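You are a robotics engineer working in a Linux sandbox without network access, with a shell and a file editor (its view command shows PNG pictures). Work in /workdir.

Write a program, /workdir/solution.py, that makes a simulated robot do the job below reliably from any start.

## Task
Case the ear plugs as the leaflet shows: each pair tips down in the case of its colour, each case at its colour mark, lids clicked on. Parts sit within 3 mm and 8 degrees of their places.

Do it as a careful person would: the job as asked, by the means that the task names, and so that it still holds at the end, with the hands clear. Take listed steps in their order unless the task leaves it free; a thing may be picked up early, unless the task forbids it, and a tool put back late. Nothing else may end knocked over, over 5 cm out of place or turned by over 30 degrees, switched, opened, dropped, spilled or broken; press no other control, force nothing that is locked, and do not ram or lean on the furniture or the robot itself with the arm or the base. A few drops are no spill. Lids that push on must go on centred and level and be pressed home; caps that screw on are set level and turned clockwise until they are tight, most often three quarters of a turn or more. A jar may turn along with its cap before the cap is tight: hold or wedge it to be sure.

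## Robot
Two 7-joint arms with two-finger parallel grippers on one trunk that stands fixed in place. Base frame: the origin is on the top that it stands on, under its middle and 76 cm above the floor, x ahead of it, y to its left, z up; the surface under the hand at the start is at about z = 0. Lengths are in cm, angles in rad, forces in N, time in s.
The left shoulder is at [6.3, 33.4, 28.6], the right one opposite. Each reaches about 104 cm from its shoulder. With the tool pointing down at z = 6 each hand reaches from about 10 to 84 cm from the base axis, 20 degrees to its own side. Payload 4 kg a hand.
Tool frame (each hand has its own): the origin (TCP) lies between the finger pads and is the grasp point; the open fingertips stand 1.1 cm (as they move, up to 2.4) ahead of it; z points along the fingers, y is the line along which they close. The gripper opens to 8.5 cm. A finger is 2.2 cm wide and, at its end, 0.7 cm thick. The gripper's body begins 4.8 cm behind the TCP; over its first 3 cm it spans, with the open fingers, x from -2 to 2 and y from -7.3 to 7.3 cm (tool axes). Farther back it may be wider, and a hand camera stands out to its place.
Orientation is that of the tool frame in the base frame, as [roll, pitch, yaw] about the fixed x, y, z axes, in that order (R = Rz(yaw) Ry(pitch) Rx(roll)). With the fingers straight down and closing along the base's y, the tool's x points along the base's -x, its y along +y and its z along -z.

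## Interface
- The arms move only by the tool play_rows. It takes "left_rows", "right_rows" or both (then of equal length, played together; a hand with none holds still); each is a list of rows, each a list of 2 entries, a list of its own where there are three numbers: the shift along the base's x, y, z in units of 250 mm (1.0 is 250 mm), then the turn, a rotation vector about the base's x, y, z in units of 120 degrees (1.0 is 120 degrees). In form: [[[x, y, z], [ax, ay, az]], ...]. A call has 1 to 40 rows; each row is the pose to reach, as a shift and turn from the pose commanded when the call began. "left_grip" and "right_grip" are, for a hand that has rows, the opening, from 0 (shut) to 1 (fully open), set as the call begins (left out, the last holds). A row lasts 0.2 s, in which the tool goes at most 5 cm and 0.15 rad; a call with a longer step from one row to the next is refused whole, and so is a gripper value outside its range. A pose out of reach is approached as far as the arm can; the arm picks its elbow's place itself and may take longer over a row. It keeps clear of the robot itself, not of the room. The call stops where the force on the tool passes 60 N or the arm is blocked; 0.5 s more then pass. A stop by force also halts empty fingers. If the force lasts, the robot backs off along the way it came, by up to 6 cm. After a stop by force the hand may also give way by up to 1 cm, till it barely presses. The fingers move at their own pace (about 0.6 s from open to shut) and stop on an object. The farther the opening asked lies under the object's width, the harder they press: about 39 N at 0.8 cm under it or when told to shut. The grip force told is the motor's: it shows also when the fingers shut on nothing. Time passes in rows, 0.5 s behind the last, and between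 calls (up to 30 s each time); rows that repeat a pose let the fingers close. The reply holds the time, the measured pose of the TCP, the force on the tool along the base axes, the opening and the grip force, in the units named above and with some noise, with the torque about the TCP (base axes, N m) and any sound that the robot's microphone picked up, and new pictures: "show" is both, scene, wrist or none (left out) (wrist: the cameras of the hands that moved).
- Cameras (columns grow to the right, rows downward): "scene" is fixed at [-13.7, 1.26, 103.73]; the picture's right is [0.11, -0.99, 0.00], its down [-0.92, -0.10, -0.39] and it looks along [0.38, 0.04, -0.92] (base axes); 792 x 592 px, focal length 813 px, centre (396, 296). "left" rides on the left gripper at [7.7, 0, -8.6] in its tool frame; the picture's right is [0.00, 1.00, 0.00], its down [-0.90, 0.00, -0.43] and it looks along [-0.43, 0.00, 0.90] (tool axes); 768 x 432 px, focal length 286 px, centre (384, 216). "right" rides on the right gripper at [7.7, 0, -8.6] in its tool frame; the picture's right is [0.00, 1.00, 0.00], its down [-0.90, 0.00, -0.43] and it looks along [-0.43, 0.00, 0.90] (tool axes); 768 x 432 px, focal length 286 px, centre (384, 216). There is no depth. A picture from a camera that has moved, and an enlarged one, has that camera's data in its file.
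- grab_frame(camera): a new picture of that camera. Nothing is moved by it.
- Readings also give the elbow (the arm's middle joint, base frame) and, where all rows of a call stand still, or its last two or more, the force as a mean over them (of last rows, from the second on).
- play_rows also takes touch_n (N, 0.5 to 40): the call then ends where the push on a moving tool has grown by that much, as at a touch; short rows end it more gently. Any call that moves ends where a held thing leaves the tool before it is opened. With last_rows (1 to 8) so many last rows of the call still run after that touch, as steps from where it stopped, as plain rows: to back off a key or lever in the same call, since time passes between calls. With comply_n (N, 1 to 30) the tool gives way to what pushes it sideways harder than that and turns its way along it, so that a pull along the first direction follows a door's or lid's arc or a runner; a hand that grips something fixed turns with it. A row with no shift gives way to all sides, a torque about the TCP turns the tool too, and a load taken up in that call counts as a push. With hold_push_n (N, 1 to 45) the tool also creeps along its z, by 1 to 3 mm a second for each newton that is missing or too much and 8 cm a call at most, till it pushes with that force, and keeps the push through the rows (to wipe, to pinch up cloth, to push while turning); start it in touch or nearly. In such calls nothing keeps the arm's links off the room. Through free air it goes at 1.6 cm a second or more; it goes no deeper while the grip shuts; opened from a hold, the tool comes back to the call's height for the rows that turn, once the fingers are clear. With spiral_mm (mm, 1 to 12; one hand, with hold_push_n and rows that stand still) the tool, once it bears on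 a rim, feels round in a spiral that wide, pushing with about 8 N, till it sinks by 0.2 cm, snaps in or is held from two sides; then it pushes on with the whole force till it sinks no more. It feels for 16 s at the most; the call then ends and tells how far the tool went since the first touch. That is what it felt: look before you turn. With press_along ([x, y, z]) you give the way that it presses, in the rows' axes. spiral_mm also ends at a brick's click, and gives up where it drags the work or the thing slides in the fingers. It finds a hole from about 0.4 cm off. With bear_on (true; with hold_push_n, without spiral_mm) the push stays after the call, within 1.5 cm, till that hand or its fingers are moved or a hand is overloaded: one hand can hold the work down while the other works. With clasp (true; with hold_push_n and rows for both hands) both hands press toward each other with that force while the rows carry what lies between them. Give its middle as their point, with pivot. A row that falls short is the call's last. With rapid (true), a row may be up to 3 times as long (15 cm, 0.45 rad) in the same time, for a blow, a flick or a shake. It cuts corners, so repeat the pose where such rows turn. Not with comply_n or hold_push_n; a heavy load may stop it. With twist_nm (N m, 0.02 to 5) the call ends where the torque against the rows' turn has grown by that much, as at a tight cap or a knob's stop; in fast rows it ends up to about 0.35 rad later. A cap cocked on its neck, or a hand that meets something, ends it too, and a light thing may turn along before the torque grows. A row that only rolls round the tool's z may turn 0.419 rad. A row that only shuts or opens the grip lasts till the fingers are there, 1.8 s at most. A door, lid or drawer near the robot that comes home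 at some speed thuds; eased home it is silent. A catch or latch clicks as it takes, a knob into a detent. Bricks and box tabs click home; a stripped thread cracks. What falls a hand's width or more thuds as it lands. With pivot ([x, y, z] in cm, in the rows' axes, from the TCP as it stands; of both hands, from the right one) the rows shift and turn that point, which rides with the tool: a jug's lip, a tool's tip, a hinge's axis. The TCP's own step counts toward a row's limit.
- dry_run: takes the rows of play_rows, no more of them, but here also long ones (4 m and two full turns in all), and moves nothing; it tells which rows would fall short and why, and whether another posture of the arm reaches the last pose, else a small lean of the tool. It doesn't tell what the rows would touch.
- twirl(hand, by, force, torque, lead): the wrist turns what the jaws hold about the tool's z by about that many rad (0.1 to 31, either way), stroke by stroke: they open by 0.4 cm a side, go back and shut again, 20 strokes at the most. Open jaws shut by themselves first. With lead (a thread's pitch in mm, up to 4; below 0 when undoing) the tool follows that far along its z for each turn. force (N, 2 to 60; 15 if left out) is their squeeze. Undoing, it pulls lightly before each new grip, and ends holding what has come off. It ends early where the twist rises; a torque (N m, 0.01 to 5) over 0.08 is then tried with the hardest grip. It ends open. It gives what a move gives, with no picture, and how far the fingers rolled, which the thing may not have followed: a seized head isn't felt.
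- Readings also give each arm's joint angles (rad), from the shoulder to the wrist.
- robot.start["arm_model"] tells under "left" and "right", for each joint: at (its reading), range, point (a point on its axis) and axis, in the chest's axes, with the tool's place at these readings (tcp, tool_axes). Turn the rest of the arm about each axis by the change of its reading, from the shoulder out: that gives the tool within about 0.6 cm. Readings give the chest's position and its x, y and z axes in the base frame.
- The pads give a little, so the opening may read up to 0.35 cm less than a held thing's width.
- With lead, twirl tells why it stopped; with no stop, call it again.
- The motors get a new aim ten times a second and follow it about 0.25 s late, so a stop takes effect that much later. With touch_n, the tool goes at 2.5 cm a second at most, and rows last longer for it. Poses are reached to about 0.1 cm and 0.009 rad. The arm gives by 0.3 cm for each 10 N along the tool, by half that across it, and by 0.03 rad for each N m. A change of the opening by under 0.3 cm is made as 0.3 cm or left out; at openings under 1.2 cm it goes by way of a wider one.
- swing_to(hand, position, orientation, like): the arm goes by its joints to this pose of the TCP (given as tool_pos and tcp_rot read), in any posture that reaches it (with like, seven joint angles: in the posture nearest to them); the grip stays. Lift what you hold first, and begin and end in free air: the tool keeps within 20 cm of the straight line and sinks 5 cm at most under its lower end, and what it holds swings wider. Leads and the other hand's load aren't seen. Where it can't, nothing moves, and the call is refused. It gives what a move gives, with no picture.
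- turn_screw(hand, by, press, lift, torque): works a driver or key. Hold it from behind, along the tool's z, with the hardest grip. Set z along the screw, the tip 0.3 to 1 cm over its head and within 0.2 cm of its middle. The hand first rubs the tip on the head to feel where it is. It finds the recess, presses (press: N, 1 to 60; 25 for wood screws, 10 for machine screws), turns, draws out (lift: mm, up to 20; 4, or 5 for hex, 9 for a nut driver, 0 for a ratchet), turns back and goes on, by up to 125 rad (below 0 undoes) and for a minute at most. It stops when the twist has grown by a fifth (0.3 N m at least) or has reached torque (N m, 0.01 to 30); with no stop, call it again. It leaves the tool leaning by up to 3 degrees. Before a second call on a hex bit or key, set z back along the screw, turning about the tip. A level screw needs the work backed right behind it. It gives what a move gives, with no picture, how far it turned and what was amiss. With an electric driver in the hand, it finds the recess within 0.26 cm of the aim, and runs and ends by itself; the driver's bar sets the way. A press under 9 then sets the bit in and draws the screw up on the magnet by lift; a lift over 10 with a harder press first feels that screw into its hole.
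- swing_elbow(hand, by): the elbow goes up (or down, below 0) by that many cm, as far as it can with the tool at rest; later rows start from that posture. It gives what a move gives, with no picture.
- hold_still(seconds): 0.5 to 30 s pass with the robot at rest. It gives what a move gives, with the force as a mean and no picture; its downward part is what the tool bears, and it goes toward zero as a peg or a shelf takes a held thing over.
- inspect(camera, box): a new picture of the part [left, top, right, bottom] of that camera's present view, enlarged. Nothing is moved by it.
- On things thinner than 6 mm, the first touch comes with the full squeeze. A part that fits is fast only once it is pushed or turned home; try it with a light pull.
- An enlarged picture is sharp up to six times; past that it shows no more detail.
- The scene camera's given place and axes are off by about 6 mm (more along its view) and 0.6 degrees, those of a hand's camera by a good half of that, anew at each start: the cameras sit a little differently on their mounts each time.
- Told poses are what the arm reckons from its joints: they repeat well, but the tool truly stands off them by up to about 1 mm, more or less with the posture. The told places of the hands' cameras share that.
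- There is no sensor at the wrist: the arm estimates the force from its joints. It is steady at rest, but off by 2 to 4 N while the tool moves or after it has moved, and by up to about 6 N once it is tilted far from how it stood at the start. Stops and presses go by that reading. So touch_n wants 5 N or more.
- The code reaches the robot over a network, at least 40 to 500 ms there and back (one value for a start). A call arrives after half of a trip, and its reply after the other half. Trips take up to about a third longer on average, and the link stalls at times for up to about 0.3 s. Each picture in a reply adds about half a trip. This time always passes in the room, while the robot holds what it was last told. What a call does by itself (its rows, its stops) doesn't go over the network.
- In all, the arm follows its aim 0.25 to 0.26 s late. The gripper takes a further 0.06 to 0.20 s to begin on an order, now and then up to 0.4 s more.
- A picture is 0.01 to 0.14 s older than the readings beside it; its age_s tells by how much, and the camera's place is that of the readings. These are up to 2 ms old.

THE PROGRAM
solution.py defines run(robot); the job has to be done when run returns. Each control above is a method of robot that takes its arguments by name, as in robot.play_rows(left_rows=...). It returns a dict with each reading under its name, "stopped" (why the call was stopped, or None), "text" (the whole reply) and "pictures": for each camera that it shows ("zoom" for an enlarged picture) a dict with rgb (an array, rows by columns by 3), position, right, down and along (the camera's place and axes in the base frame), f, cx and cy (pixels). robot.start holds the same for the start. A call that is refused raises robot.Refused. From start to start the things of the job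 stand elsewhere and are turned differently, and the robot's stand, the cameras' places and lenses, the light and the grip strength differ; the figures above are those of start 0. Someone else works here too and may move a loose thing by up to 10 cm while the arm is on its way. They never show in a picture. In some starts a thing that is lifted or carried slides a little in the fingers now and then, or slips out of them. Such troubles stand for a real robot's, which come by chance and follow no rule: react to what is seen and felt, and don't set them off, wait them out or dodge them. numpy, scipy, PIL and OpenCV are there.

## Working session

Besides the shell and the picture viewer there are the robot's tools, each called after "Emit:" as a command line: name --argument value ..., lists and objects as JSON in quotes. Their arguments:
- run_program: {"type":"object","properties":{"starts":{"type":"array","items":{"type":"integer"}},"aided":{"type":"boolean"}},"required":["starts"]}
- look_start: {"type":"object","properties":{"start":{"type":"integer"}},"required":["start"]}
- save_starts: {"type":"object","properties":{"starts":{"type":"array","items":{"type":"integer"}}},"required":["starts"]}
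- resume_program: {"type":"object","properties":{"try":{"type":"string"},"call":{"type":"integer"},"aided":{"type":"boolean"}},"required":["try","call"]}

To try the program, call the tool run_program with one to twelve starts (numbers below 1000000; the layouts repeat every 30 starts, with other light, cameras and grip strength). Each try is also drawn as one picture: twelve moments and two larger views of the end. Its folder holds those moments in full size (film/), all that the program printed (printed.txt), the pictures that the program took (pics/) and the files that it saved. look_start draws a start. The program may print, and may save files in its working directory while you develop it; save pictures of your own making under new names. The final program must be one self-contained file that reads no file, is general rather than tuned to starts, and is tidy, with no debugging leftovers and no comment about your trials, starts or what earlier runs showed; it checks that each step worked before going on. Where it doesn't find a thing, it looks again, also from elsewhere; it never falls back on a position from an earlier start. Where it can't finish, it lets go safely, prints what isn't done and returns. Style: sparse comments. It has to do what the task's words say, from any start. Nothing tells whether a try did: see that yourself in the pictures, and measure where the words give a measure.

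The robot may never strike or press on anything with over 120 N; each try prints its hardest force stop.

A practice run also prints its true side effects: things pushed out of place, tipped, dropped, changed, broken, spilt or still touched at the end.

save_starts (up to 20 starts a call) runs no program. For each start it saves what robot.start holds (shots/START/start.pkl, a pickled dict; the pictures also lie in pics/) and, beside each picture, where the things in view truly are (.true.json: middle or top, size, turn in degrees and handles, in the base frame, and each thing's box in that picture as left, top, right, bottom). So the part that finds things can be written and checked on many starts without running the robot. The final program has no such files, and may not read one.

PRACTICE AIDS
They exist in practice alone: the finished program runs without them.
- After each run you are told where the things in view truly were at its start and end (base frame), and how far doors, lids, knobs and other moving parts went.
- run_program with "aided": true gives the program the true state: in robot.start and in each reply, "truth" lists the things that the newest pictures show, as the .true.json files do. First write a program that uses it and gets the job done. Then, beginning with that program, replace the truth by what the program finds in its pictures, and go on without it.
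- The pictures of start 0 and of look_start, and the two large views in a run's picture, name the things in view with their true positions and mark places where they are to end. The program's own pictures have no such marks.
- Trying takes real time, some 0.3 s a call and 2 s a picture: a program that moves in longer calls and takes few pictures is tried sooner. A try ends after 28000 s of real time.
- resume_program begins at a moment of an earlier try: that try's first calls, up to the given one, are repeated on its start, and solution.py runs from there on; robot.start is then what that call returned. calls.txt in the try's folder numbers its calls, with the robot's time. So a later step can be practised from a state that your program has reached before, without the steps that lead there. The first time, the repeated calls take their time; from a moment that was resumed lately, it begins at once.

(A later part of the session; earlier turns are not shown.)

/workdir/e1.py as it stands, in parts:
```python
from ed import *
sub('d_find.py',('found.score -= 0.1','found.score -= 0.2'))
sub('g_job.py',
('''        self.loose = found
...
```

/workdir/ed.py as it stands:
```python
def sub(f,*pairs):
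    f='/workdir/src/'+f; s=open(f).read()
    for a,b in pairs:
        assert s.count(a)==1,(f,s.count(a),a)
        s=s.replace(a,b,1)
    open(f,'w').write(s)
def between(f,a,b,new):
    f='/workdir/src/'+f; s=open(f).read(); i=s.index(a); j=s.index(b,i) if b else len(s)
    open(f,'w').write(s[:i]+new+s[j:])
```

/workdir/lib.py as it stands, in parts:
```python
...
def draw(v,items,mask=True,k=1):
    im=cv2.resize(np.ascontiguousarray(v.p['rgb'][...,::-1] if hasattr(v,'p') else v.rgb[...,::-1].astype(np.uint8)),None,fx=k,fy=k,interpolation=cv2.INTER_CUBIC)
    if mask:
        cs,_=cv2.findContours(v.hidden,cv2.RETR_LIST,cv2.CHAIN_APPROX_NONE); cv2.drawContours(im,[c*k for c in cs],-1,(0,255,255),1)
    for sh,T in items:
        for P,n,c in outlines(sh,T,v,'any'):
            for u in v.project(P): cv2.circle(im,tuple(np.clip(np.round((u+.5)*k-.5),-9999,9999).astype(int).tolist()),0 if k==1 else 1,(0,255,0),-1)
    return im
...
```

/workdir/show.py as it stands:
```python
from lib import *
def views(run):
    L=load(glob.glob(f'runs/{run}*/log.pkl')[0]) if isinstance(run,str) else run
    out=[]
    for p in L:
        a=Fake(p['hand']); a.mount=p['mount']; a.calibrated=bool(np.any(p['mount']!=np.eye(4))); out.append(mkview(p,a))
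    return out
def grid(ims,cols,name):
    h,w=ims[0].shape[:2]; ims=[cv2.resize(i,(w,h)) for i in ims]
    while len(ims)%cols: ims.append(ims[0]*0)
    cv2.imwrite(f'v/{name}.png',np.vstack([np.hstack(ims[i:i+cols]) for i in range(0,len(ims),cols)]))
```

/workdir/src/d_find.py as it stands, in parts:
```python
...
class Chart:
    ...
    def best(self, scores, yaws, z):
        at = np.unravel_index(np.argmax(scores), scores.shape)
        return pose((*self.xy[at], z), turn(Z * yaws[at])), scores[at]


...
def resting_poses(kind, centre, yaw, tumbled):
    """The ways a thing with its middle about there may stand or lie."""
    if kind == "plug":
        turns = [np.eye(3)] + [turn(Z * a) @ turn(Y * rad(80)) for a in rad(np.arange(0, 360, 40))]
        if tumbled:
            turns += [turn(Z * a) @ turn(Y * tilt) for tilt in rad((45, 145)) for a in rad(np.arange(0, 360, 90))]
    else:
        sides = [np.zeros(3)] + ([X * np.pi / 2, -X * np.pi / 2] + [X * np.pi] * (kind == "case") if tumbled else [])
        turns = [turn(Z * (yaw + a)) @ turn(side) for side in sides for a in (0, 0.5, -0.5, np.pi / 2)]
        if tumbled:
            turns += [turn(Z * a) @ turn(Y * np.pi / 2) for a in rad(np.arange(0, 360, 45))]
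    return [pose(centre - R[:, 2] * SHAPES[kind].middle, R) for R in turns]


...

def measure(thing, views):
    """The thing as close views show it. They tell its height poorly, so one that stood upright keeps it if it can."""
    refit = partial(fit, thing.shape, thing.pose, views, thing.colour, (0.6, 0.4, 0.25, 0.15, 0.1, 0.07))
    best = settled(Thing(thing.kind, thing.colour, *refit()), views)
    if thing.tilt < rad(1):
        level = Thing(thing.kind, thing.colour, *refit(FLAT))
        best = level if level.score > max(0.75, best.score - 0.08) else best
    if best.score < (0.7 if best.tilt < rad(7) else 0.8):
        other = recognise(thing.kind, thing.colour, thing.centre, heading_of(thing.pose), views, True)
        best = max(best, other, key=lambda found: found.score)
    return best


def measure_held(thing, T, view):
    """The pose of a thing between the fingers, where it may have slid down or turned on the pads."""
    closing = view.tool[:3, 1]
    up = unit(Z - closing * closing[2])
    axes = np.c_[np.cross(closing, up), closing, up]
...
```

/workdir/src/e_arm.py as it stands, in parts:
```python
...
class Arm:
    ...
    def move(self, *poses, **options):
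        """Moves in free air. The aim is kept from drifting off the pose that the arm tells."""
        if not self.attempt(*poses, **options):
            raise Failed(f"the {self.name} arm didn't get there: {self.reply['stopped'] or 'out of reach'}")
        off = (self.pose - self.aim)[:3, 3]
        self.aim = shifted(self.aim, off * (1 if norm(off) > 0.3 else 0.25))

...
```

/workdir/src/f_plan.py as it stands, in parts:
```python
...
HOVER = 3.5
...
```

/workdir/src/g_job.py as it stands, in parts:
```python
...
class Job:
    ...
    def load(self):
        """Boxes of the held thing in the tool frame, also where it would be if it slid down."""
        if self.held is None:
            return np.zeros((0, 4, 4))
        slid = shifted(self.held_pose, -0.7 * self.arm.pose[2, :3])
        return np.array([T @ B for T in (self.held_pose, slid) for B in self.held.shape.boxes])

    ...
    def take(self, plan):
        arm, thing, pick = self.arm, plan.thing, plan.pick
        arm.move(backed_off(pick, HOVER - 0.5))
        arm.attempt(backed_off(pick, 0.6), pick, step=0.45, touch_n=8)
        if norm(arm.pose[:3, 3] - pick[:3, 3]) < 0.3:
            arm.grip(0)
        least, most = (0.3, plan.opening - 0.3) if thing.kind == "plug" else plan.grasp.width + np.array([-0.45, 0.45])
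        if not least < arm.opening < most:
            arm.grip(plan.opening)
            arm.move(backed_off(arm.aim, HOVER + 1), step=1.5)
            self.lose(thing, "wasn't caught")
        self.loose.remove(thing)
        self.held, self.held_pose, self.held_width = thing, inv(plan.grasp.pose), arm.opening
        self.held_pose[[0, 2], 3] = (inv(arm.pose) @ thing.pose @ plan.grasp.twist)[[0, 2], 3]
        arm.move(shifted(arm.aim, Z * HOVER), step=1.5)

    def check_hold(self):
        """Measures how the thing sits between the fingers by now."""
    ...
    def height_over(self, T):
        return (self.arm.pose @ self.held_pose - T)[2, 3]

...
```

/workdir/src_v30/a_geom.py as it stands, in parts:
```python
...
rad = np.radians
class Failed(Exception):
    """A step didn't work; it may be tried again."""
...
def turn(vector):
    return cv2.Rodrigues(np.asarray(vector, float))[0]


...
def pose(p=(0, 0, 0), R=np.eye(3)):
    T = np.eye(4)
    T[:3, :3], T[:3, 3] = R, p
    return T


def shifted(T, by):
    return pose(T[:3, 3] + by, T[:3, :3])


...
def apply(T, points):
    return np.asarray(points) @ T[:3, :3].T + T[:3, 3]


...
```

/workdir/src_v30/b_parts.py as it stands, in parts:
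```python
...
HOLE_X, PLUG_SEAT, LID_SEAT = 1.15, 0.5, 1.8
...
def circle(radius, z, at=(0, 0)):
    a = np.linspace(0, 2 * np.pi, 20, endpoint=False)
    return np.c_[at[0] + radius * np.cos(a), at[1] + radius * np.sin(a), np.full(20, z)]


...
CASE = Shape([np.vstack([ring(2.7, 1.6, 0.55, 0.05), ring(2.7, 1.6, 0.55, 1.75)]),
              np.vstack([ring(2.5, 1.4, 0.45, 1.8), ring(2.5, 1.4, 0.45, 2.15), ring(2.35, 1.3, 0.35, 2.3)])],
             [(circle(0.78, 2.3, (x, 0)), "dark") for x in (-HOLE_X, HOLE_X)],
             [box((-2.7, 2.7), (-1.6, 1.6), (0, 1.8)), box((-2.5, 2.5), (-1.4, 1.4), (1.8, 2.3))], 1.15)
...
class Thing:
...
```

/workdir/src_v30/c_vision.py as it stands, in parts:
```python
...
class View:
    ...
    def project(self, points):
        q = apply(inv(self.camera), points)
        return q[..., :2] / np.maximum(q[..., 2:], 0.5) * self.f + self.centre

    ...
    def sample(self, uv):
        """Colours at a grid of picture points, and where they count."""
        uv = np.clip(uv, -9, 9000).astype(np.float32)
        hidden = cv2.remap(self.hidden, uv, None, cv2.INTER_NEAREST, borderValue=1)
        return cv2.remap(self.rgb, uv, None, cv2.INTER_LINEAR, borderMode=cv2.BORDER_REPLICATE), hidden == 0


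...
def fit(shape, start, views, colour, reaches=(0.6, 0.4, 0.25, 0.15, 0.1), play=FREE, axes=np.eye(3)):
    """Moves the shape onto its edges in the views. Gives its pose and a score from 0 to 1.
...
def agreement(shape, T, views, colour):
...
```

```bash
cd /workdir && cat src/c_vision.py | sed -n '/^def cue/,$p'; cat >> dbg.py <<'EOF'
def crop(v,things,c,k=3,r=150):
    k=k if v.p['f']<400 else 1
    u=v.project([c])[0].astype(int); im=draw(v,[(t.shape,t.pose) for t in things],False,k)
    im=cv2.copyMakeBorder(im,r+400,r+400,r+400,r+400,0); return im[u[1]*k+400:u[1]*k+400+2*r,u[0]*k+400:u[0]*k+400+2*r]
EOF
cat > t9.py <<'EOF'
from dbg import *
L=load('runs/033_start63/log.pkl'); V=views(L)
ks=[i for i,p in enumerate(L) if 314<p['call']<=320]; vs=[V[k] for k in ks]
t0=Thing(*L[ks[0]]['thing']); print(t0.centre,np.degrees(t0.tilt))
T,s=fit(CASE,t0.pose,vs,'white',(0.6,0.4,0.25,0.15,0.1,0.07)); a=Thing('case','white',T,s); print(a.centre,np.degrees(a.tilt),s,[agreement(CASE,T,[v],'white') for v in vs])
b=measure(t0,vs); print(b.centre,np.degrees(b.tilt),b.score)
tr=[t for t in L[ks[0]]['truth'] if t['name']=='sample case' and t['centre'][0]<16][0]; R=turn(Z*rad(tr['yaw'])); c=Thing('case','white',pose(tr['centre']-R[:,2]*1.15,R)); print(tr,agreement(CASE,c.pose,vs,'white'))
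grid([crop(v,[t],t.centre,r=200) for v in vs for t in (a,b,c)],3,'s8')
EOF
python3 t9.py
```

```text
def cue(rgb, name):
    """Grows by about 1 from the surroundings to a thing of that colour."""
    r, g, b = np.moveaxis(rgb, -1, 0)
    total = r + g + b + 30
    if name == "red":
        return np.minimum(np.minimum(r - g, r - b), r - 2 * g + b) / total / 0.3
    if name == "teal":
        return (np.minimum(g, b) - r) / total / 0.22
    if name == "purple":
        return np.minimum(b - g, 2 * (r - g)) / total / 0.18
    if name == "wood":
        return np.clip((r - b) / total / 0.14, 0, 1) - np.clip(cue(rgb, "red"), 0, 1)
    if name == "dark":
        return -np.log(total) / 0.5
    return np.log(np.minimum(np.minimum(r, g), b) + 10) / (0.7 if name == "white" else 0.2)


def camera_pose(picture):
    return pose(picture["position"], turn(rotvec(np.c_[picture["right"], picture["down"], picture["along"]])))


class View:
    """A hand camera's picture, with a mask of what the fingers hide."""

    def __init__(self, picture, arm):
        self.arm, self.tool = arm, arm.pose
        self.rgb = cv2.GaussianBlur(np.asarray(picture["rgb"], np.float32), (0, 0), 0.7)
        self.told = camera_pose(picture)
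        self.f, self.centre = picture["f"], np.array([picture["cx"], picture["cy"]]) - 0.5
        self.hidden = np.zeros(self.rgb.shape[:2], np.uint8)
        self.hide(self.tool @ np.concatenate([fingers(arm.opening), HAND[:1]]), 0.0 if arm.calibrated else 0.5)

    @property
    def camera(self):
        return self.told @ self.arm.mount

    def project(self, points):
        q = apply(inv(self.camera), points)
        return q[..., :2] / np.maximum(q[..., 2:], 0.5) * self.f + self.centre

    def scale(self, point):
        return self.f / max(apply(inv(self.camera), point)[2], 0.5)

    def hide(self, boxes, margin):
        for B in boxes:
            corners = self.project(apply(B, CUBE * (1 + margin / norm(B[:3, :3].T))))
            cv2.fillConvexPoly(self.hidden, cv2.convexHull(np.clip(corners, -2e4, 2e4).astype(np.int32)), 1)

    def without(self, boxes, margin=0.1):
        view = copy.copy(self)
        view.hidden = self.hidden.copy()
        view.hide(boxes, margin)
        return view

    def shows(self, point):
        eye = self.camera[:3, 3]
        return self.sample(self.project([[point]]))[1].all() and angle(point - eye, -Z) < rad(58)

    def sample(self, uv):
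        """Colours at a grid of picture points, and where they count."""
        uv = np.clip(uv, -9, 9000).astype(np.float32)
        hidden = cv2.remap(self.hidden, uv, None, cv2.INTER_NEAREST, borderValue=1)
        return cv2.remap(self.rgb, uv, None, cv2.INTER_LINEAR, borderMode=cv2.BORDER_REPLICATE), hidden == 0


def along_loop(points, uv, spacing):
    """Evenly spaced points of a closed outline, their pixels and their outward normals."""
    edges = np.roll(uv, -1, 0) - uv
    ends = np.r_[0, np.cumsum(norm(edges))]
    s = np.arange(spacing / 2, max(ends[-1], spacing), max(spacing, ends[-1] / 400))
    k = np.minimum(np.searchsorted(ends, s), len(uv)) - 1
    t = ((s - ends[k]) / (ends[k + 1] - ends[k] + 1e-9))[:, None]
    outward = np.sign(np.sum(uv[:, 0] * edges[:, 1] - uv[:, 1] * edges[:, 0]))
    return points[k] + t * (np.roll(points, -1, 0)[k] - points[k]), unit(edges[k, ::-1]) * (outward, -outward)


def outlines(shape, T, view, colour):
    """What the view should show of the shape: points, normals in the picture and cue of each outline."""
    spacing = max(2.5, 0.12 * view.scale(T[:3, 3]))
    hulls, found = [], []
    for piece in shape.pieces:
        points = apply(T, piece)
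        uv = view.project(points)
        k = cv2.convexHull(uv.astype(np.float32), returnPoints=False)[:, 0]
        hulls.append((points[k], uv[k]))
    for own in hulls:
        points, normals = along_loop(*own, spacing)
        for other in hulls:
            if other is not own:
                corners, inward = along_loop(other[1], other[1], spacing)
                outside = ((view.project(points)[:, None] - corners) * inward).sum(2).max(1) > 0.3
                points, normals = points[outside], normals[outside]
        found.append((points, normals, colour))
    if unit(view.camera[:3, 3] - T[:3, 3]) @ T[:3, 2] > 0.25:
        for rim, name in shape.rims:
            points = apply(T, rim)
            found.append((*along_loop(points, view.project(points), spacing), name))
    return [outline for outline in found if len(outline[0])]


def find_edges(shape, T, view, colour, reach):
    """Searches across the outlines, reach cm to each side.

    Gives for each point in sight: the point, the slope of its pixel offset with its place, the edge's offset in
    pixels and the edge's strength from 0 to 1; also the share of the points that is in sight.
    """
    scale = view.scale(T[:3, 3])
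    step = max(reach * scale, 1.5) / 8
    span = int(np.ceil(max(1.0, 0.025 * scale) / step))
    across = step * np.arange(-9 - span, 10 + span)
    camera, rows, total = view.camera, [np.zeros((0, 8))], 1
    for points, normals, name in outlines(shape, T, view, colour):
        grid = view.project(points)[:, None] + across[:, None] * normals[:, None]
        aside = normals[:, None, ::-1] * (1, -1) * max(0.8, 0.04 * scale)
        samples = [view.sample(grid + k * aside) for k in (-1, 0, 1)]
        rgb, seen = np.mean([s[0] for s in samples], 0), samples[1][1]
        if name == "any":
            rise = norm(rgb[:, :-2 * span] - rgb[:, 2 * span:]) / (rgb[:, span:-span].mean(2) + 20) / 0.2
        else:
            level = cue(rgb, name)
            rise = (level[:, :-2 * span] - level[:, 2 * span:]) / 0.5
        rise *= seen[:, :-2 * span] & seen[:, 2 * span:]
        peak = (rise[:, 1:-1] >= rise[:, :-2]) & (rise[:, 1:-1] >= rise[:, 2:])
        k = np.argmax(peak * np.tanh(rise[:, 1:-1]) * (1 - 0.6 * np.linspace(-1, 1, 17) ** 2), 1)
        i = np.arange(len(k))
        a, b, c = rise[i, k], rise[i, k + 1], rise[i, k + 2]
        offset = step * (k - 8 + np.clip(0.5 * (a - c) / np.minimum(a - 2 * b + c, -1e-6), -0.5, 0.5))
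        q = apply(inv(camera), points)
        slope = np.c_[normals, -(normals * q[:, :2]).sum(1) / q[:, 2]] * (view.f / q[:, 2:]) @ camera[:3, :3].T
        in_sight = seen[:, 9:10 + 2 * span].all(1) & (q[:, 2] > 1)
        rows.append(np.c_[points, slope, offset, np.clip(b, 0, 1) * peak[i, k]][in_sight])
        total += len(points)
    rows = np.vstack(rows)
    return rows[:, :3], rows[:, 3:6], rows[:, 6], rows[:, 7], len(rows) / total


def robust_step(J, offsets, weights, tolerance, stiffness, pull):
    step = np.zeros(J.shape[1])
    for _ in range(4):
        w = weights / (1 + ((offsets - J @ step) / tolerance) ** 2) / tolerance ** 2
        step = np.linalg.solve(J.T @ (J * w[:, None]) + stiffness, J.T @ (w * offsets) + stiffness @ pull)
    return step


def nudged(T, step, about):
    R = turn(step[3:])
    return pose(about + step[:3] + R @ (T[:3, 3] - about), R @ T[:3, :3])


FREE = (3, 3, 3, 1, 1, 1)
FLAT = (3, 3, 1e-3, 1e-4, 1e-4, 1)


def fit(shape, start, views, colour, reaches=(0.6, 0.4, 0.25, 0.15, 0.1), play=FREE, axes=np.eye(3)):
    """Moves the shape onto its edges in the views. Gives its pose and a score from 0 to 1.

    Play tells how far it may well lie from the start, along and about the given axes.
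    """
    T, frame = start, np.kron(np.eye(2), axes)
    stiffness = frame @ np.diag(1 / np.square(play)) @ frame.T
    for reach in reaches if views else ():
        centre = apply(T, Z * shape.middle)
        found = [find_edges(shape, T, view, colour, reach) for view in views]
        points, slopes, offsets, strengths = (np.concatenate(part) for part in list(zip(*found))[:4])
        pull = np.r_[apply(start, Z * shape.middle) - centre, rotvec(start[:3, :3] @ T[:3, :3].T)]
        J = np.c_[slopes, np.cross(points - centre, slopes)]
        tolerance = np.maximum(0.5, 0.35 * reach * norm(slopes))
        T = nudged(T, robust_step(J, offsets, 0.2 * strengths, tolerance, stiffness, pull), centre)
    return T, agreement(shape, T, views, colour)


def agreement(shape, T, views, colour):
    hits = sights = 0.0
    for view in views:
        _, slopes, offsets, strengths, share = find_edges(shape, T, view, colour, 0.12)
        if len(offsets):
            hits += share * np.mean(strengths / (1 + (offsets / np.maximum(1.0, 0.06 * norm(slopes))) ** 4))
            sights += share
    return hits / max(sights, 0.3)
[14.48138424 18.1498403   1.14999755] 6.0590269694852355e-05
[14.54160775 18.05193619  1.19614486] 1.1740127840420933 0.6229256173588038 [np.float64(0.5655421032076298), np.float64(0.6803163456730354)]
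[14.56401406 18.0714276   0.77478455] 178.26871099892503 0.6824326626758468
{'name': 'sample case', 'centre': [14.5, 18.0, 1.2], 'size': [5.4, 3.2, 2.3], 'yaw': -151.0, 'tilt': 0, 'foot_top_z': [0.0, 2.3]} 0.4675505028492404
```

View /workdir/v/s8.png

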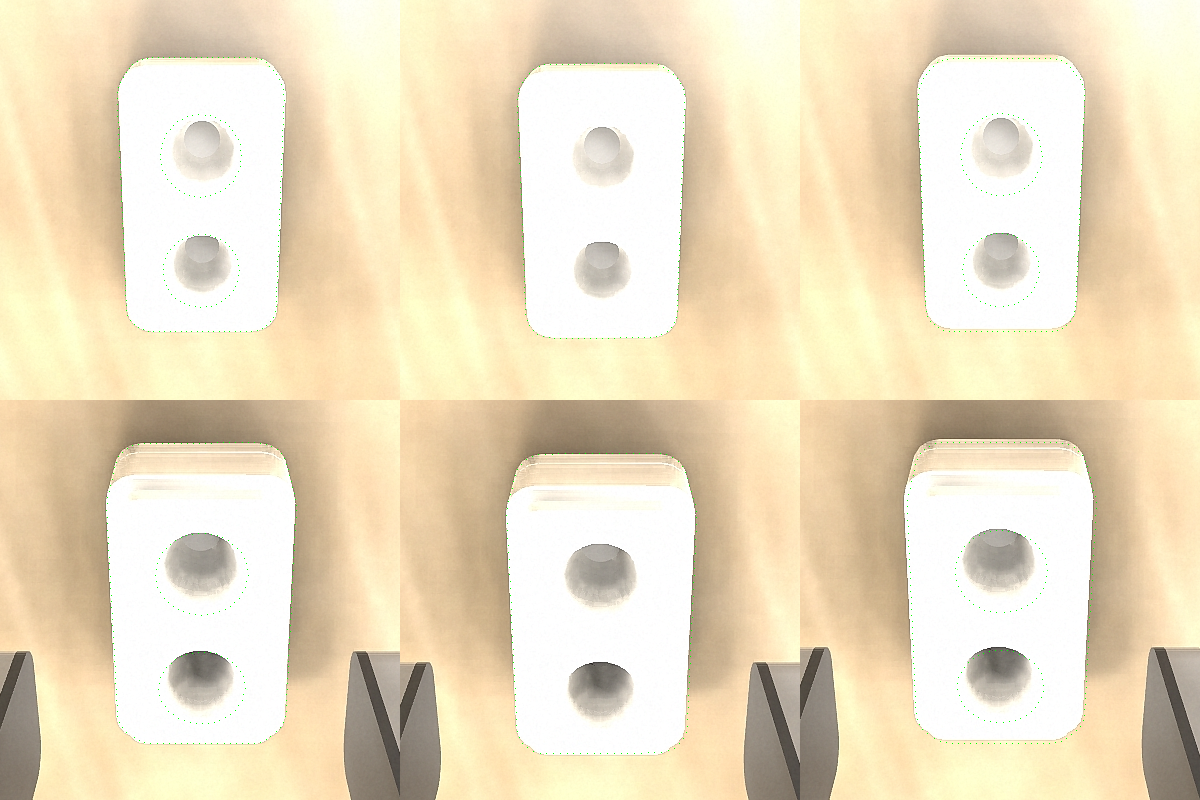

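```bash
cd /workdir && python3 - <<'EOF'
from ed import *
sub('d_find.py',("""[X * np.pi / 2, -X * np.pi / 2] + [X * np.pi] * (kind == "case") if tumbled else [])""","""[X * np.pi / 2, -X * np.pi / 2] if tumbled else [])"""),
('''def measure(thing, views):''','''def turned_over(T):
    """The pose of a case or lid that has the same outline the other way up."""
    return T @ pose(Z * 2 * CASE.middle, turn(X * np.pi))


def hole_contrast(T, views):
    """How much darker a case's holes show than the face round them; 1 if they are out of sight."""
    contrasts = []
    for view, x in itertools.product(views, (-HOLE_X, HOLE_X)):
        rgb, seen = view.sample(view.project([apply(T, circle(radius, 2.3, (x, 0))) for radius in (0.3, 1.0)]))
        if seen.mean() > 0.8:
            hole, face = np.median(rgb.sum(2), 1)
            contrasts.append(1 - hole / face)
    return max(contrasts, default=1)


def measure(thing, views):'''),
("""        best = max(best, other, key=lambda found: found.score)
    return best
""","""        best = max(best, other, key=lambda found: found.score)
    if thing.kind == "case" and abs(best.pose[2, 2]) > 0.9:
        upright = best.pose if best.pose[2, 2] > 0 else turned_over(best.pose)
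        best.pose = upright if hole_contrast(upright, views) > 0.04 else turned_over(upright)
    elif thing.kind == "lid" and best.pose[:3, 2] @ thing.pose[:3, 2] < -0.5:
        best.pose = turned_over(best.pose)
    return best
"""))
sub('g_job.py',("""                arm.move(shifted(arm.aim, Z * HOVER), step=1.5)
                continue
""","""                on_stems = step.kind == "lid" and attempt > 0 and abs(self.height_over(plan.goal) - 1.7) < 0.3
                arm.move(shifted(arm.aim, Z * HOVER), step=1.5)
                if on_stems:
                    self.held_pose = turned_over(self.held_pose)
                    raise Failed("the lid seems to be upside down")
                continue
"""))
EOF
cat > t9.py <<'EOF'
from dbg import *
res=collections.defaultdict(list)
for f in sorted(glob.glob('runs/02[89]*/log.pkl')+glob.glob('runs/03*/log.pkl')):
    L=pickle.load(open(f,'rb'))
    ks=[i for i,p in enumerate(L) if p['name']=='line_up' and p['thing'][0]=='case' and L[i-1]['name']=='line_up' and p['call']-L[i-1]['call']==2]
    for k in ks:
        P=[dict(L[i],rgb=cv2.imdecode(L[i]['png'],1)) for i in (k-1,k)]; vs=views(P)
        t0=Thing(*L[k]['thing']); b=measure(t0,vs)
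        if b.score>0.5: res[b.colour].append((round(hole_contrast(b.pose,vs),2),round(b.score,2),round(np.degrees(b.tilt)),f[5:16]))
for c in res: print(c,len(res[c]),[tuple(map(str,r)) for r in sorted(res[c])[:3]],'min score',sorted(r[1] for r in res[c])[:3])
EOF
python3 t9.py; for c in "white case" "white plug" "red plug" "teal plug" "purple plug" "red case" "teal case" "purple case"; do echo -n "$c: "; grep -h "sits True .* $c" runs/02[89]*/out.txt runs/03*/out.txt | sed -E 's/.* sc ([0-9.]+).*/\1/' | sort -n | head -6 | tr '\n' ' '; echo; done
```

```text
red 35 [('0.58', '0.83', '0', '033_start63'), ('0.64', '0.98', '0', '028_start12'), ('0.66', '0.96', '0', '031_start3/')] min score [np.float64(0.83), np.float64(0.83), np.float64(0.86)]
teal 35 [('-0.03', '0.85', '90', '033_start63'), ('0.0', '0.98', '147', '033_start63'), ('0.25', '0.81', '89', '033_start63')] min score [np.float64(0.81), np.float64(0.85), np.float64(0.86)]
purple 41 [('-0.0', '1.0', '179', '032_start54'), ('0.01', '0.99', '179', '032_start54'), ('0.28', '0.79', '89', '032_start54')] min score [np.float64(0.51), np.float64(0.52), np.float64(0.78)]
white 34 [('0.3', '0.62', '0', '033_start63'), ('0.42', '0.68', '4', '033_start63'), ('0.48', '0.52', '20', '031_start24')] min score [np.float64(0.52), np.float64(0.62), np.float64(0.68)]
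white case: 0.80 0.82 0.83 0.84 0.85 0.86 
white plug: 0.68 0.76 0.82 0.82 0.84 0.84 
red plug: 0.74 0.80 0.82 0.84 0.85 0.86 
teal plug: 0.77 0.82 0.83 0.84 0.84 0.85 
purple plug: 0.82 0.82 0.84 0.85 0.85 0.86 
red case: 0.75 0.80 0.81 0.82 0.83 0.83 
teal case: 0.73 0.88 0.89 0.89 0.90 0.90 
purple case: 0.84 0.85 0.87 0.87 0.87 0.87 
```

```bash
cd /workdir && ls && cat mk.sh && wc -l src/*.py && df -h . | tail -1 && ls runs | tail -12
```

```text
cal1.py
dbg.py
dev.py
e1.py
ed.py
exlib.py
fs.py
lib.py
mk.sh
mont.py
mounts.pkl
o.sh
pics
runs
shots
show.py
sm.py
solution.py
src
src_v30
st.pkl
start0
t1.py
t10.py
t11.py
t12.py
t13.py
t14.py
t15.py
t16.py
t17.py
t18.py
t2.py
t3.py
t4.py
t5.py
t6.py
t7.py
t8.py
t9.py
th7.pkl
tr.py
v
#!/bin/bash
cd /workdir; if [ "$1" = final ]; then cat src/[a-w]_*.py > solution.py; else cat src/[a-w]_*.py src/x_debug.py > solution.py; fi; python3 -m pyflakes solution.py 2>/dev/null | head; python3 -c "import ast;ast.parse(open('solution.py').read())"; wc -l solution.py
   83 src/a_geom.py
  131 src/b_parts.py
  183 src/c_vision.py
  270 src/d_find.py
  146 src/e_arm.py
  152 src/f_plan.py
  596 src/g_job.py
   55 src/x_collect.py
  101 src/x_debug.py
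   26 src/x_survey.py
 1743 total
/dev/vda        252G  7.3G   74G   9% /
031_start3
031_start9
032_start33
032_start37
032_start41
032_start46
032_start54
033_start63
033_start67
033_start71
033_start76
033_start84
```

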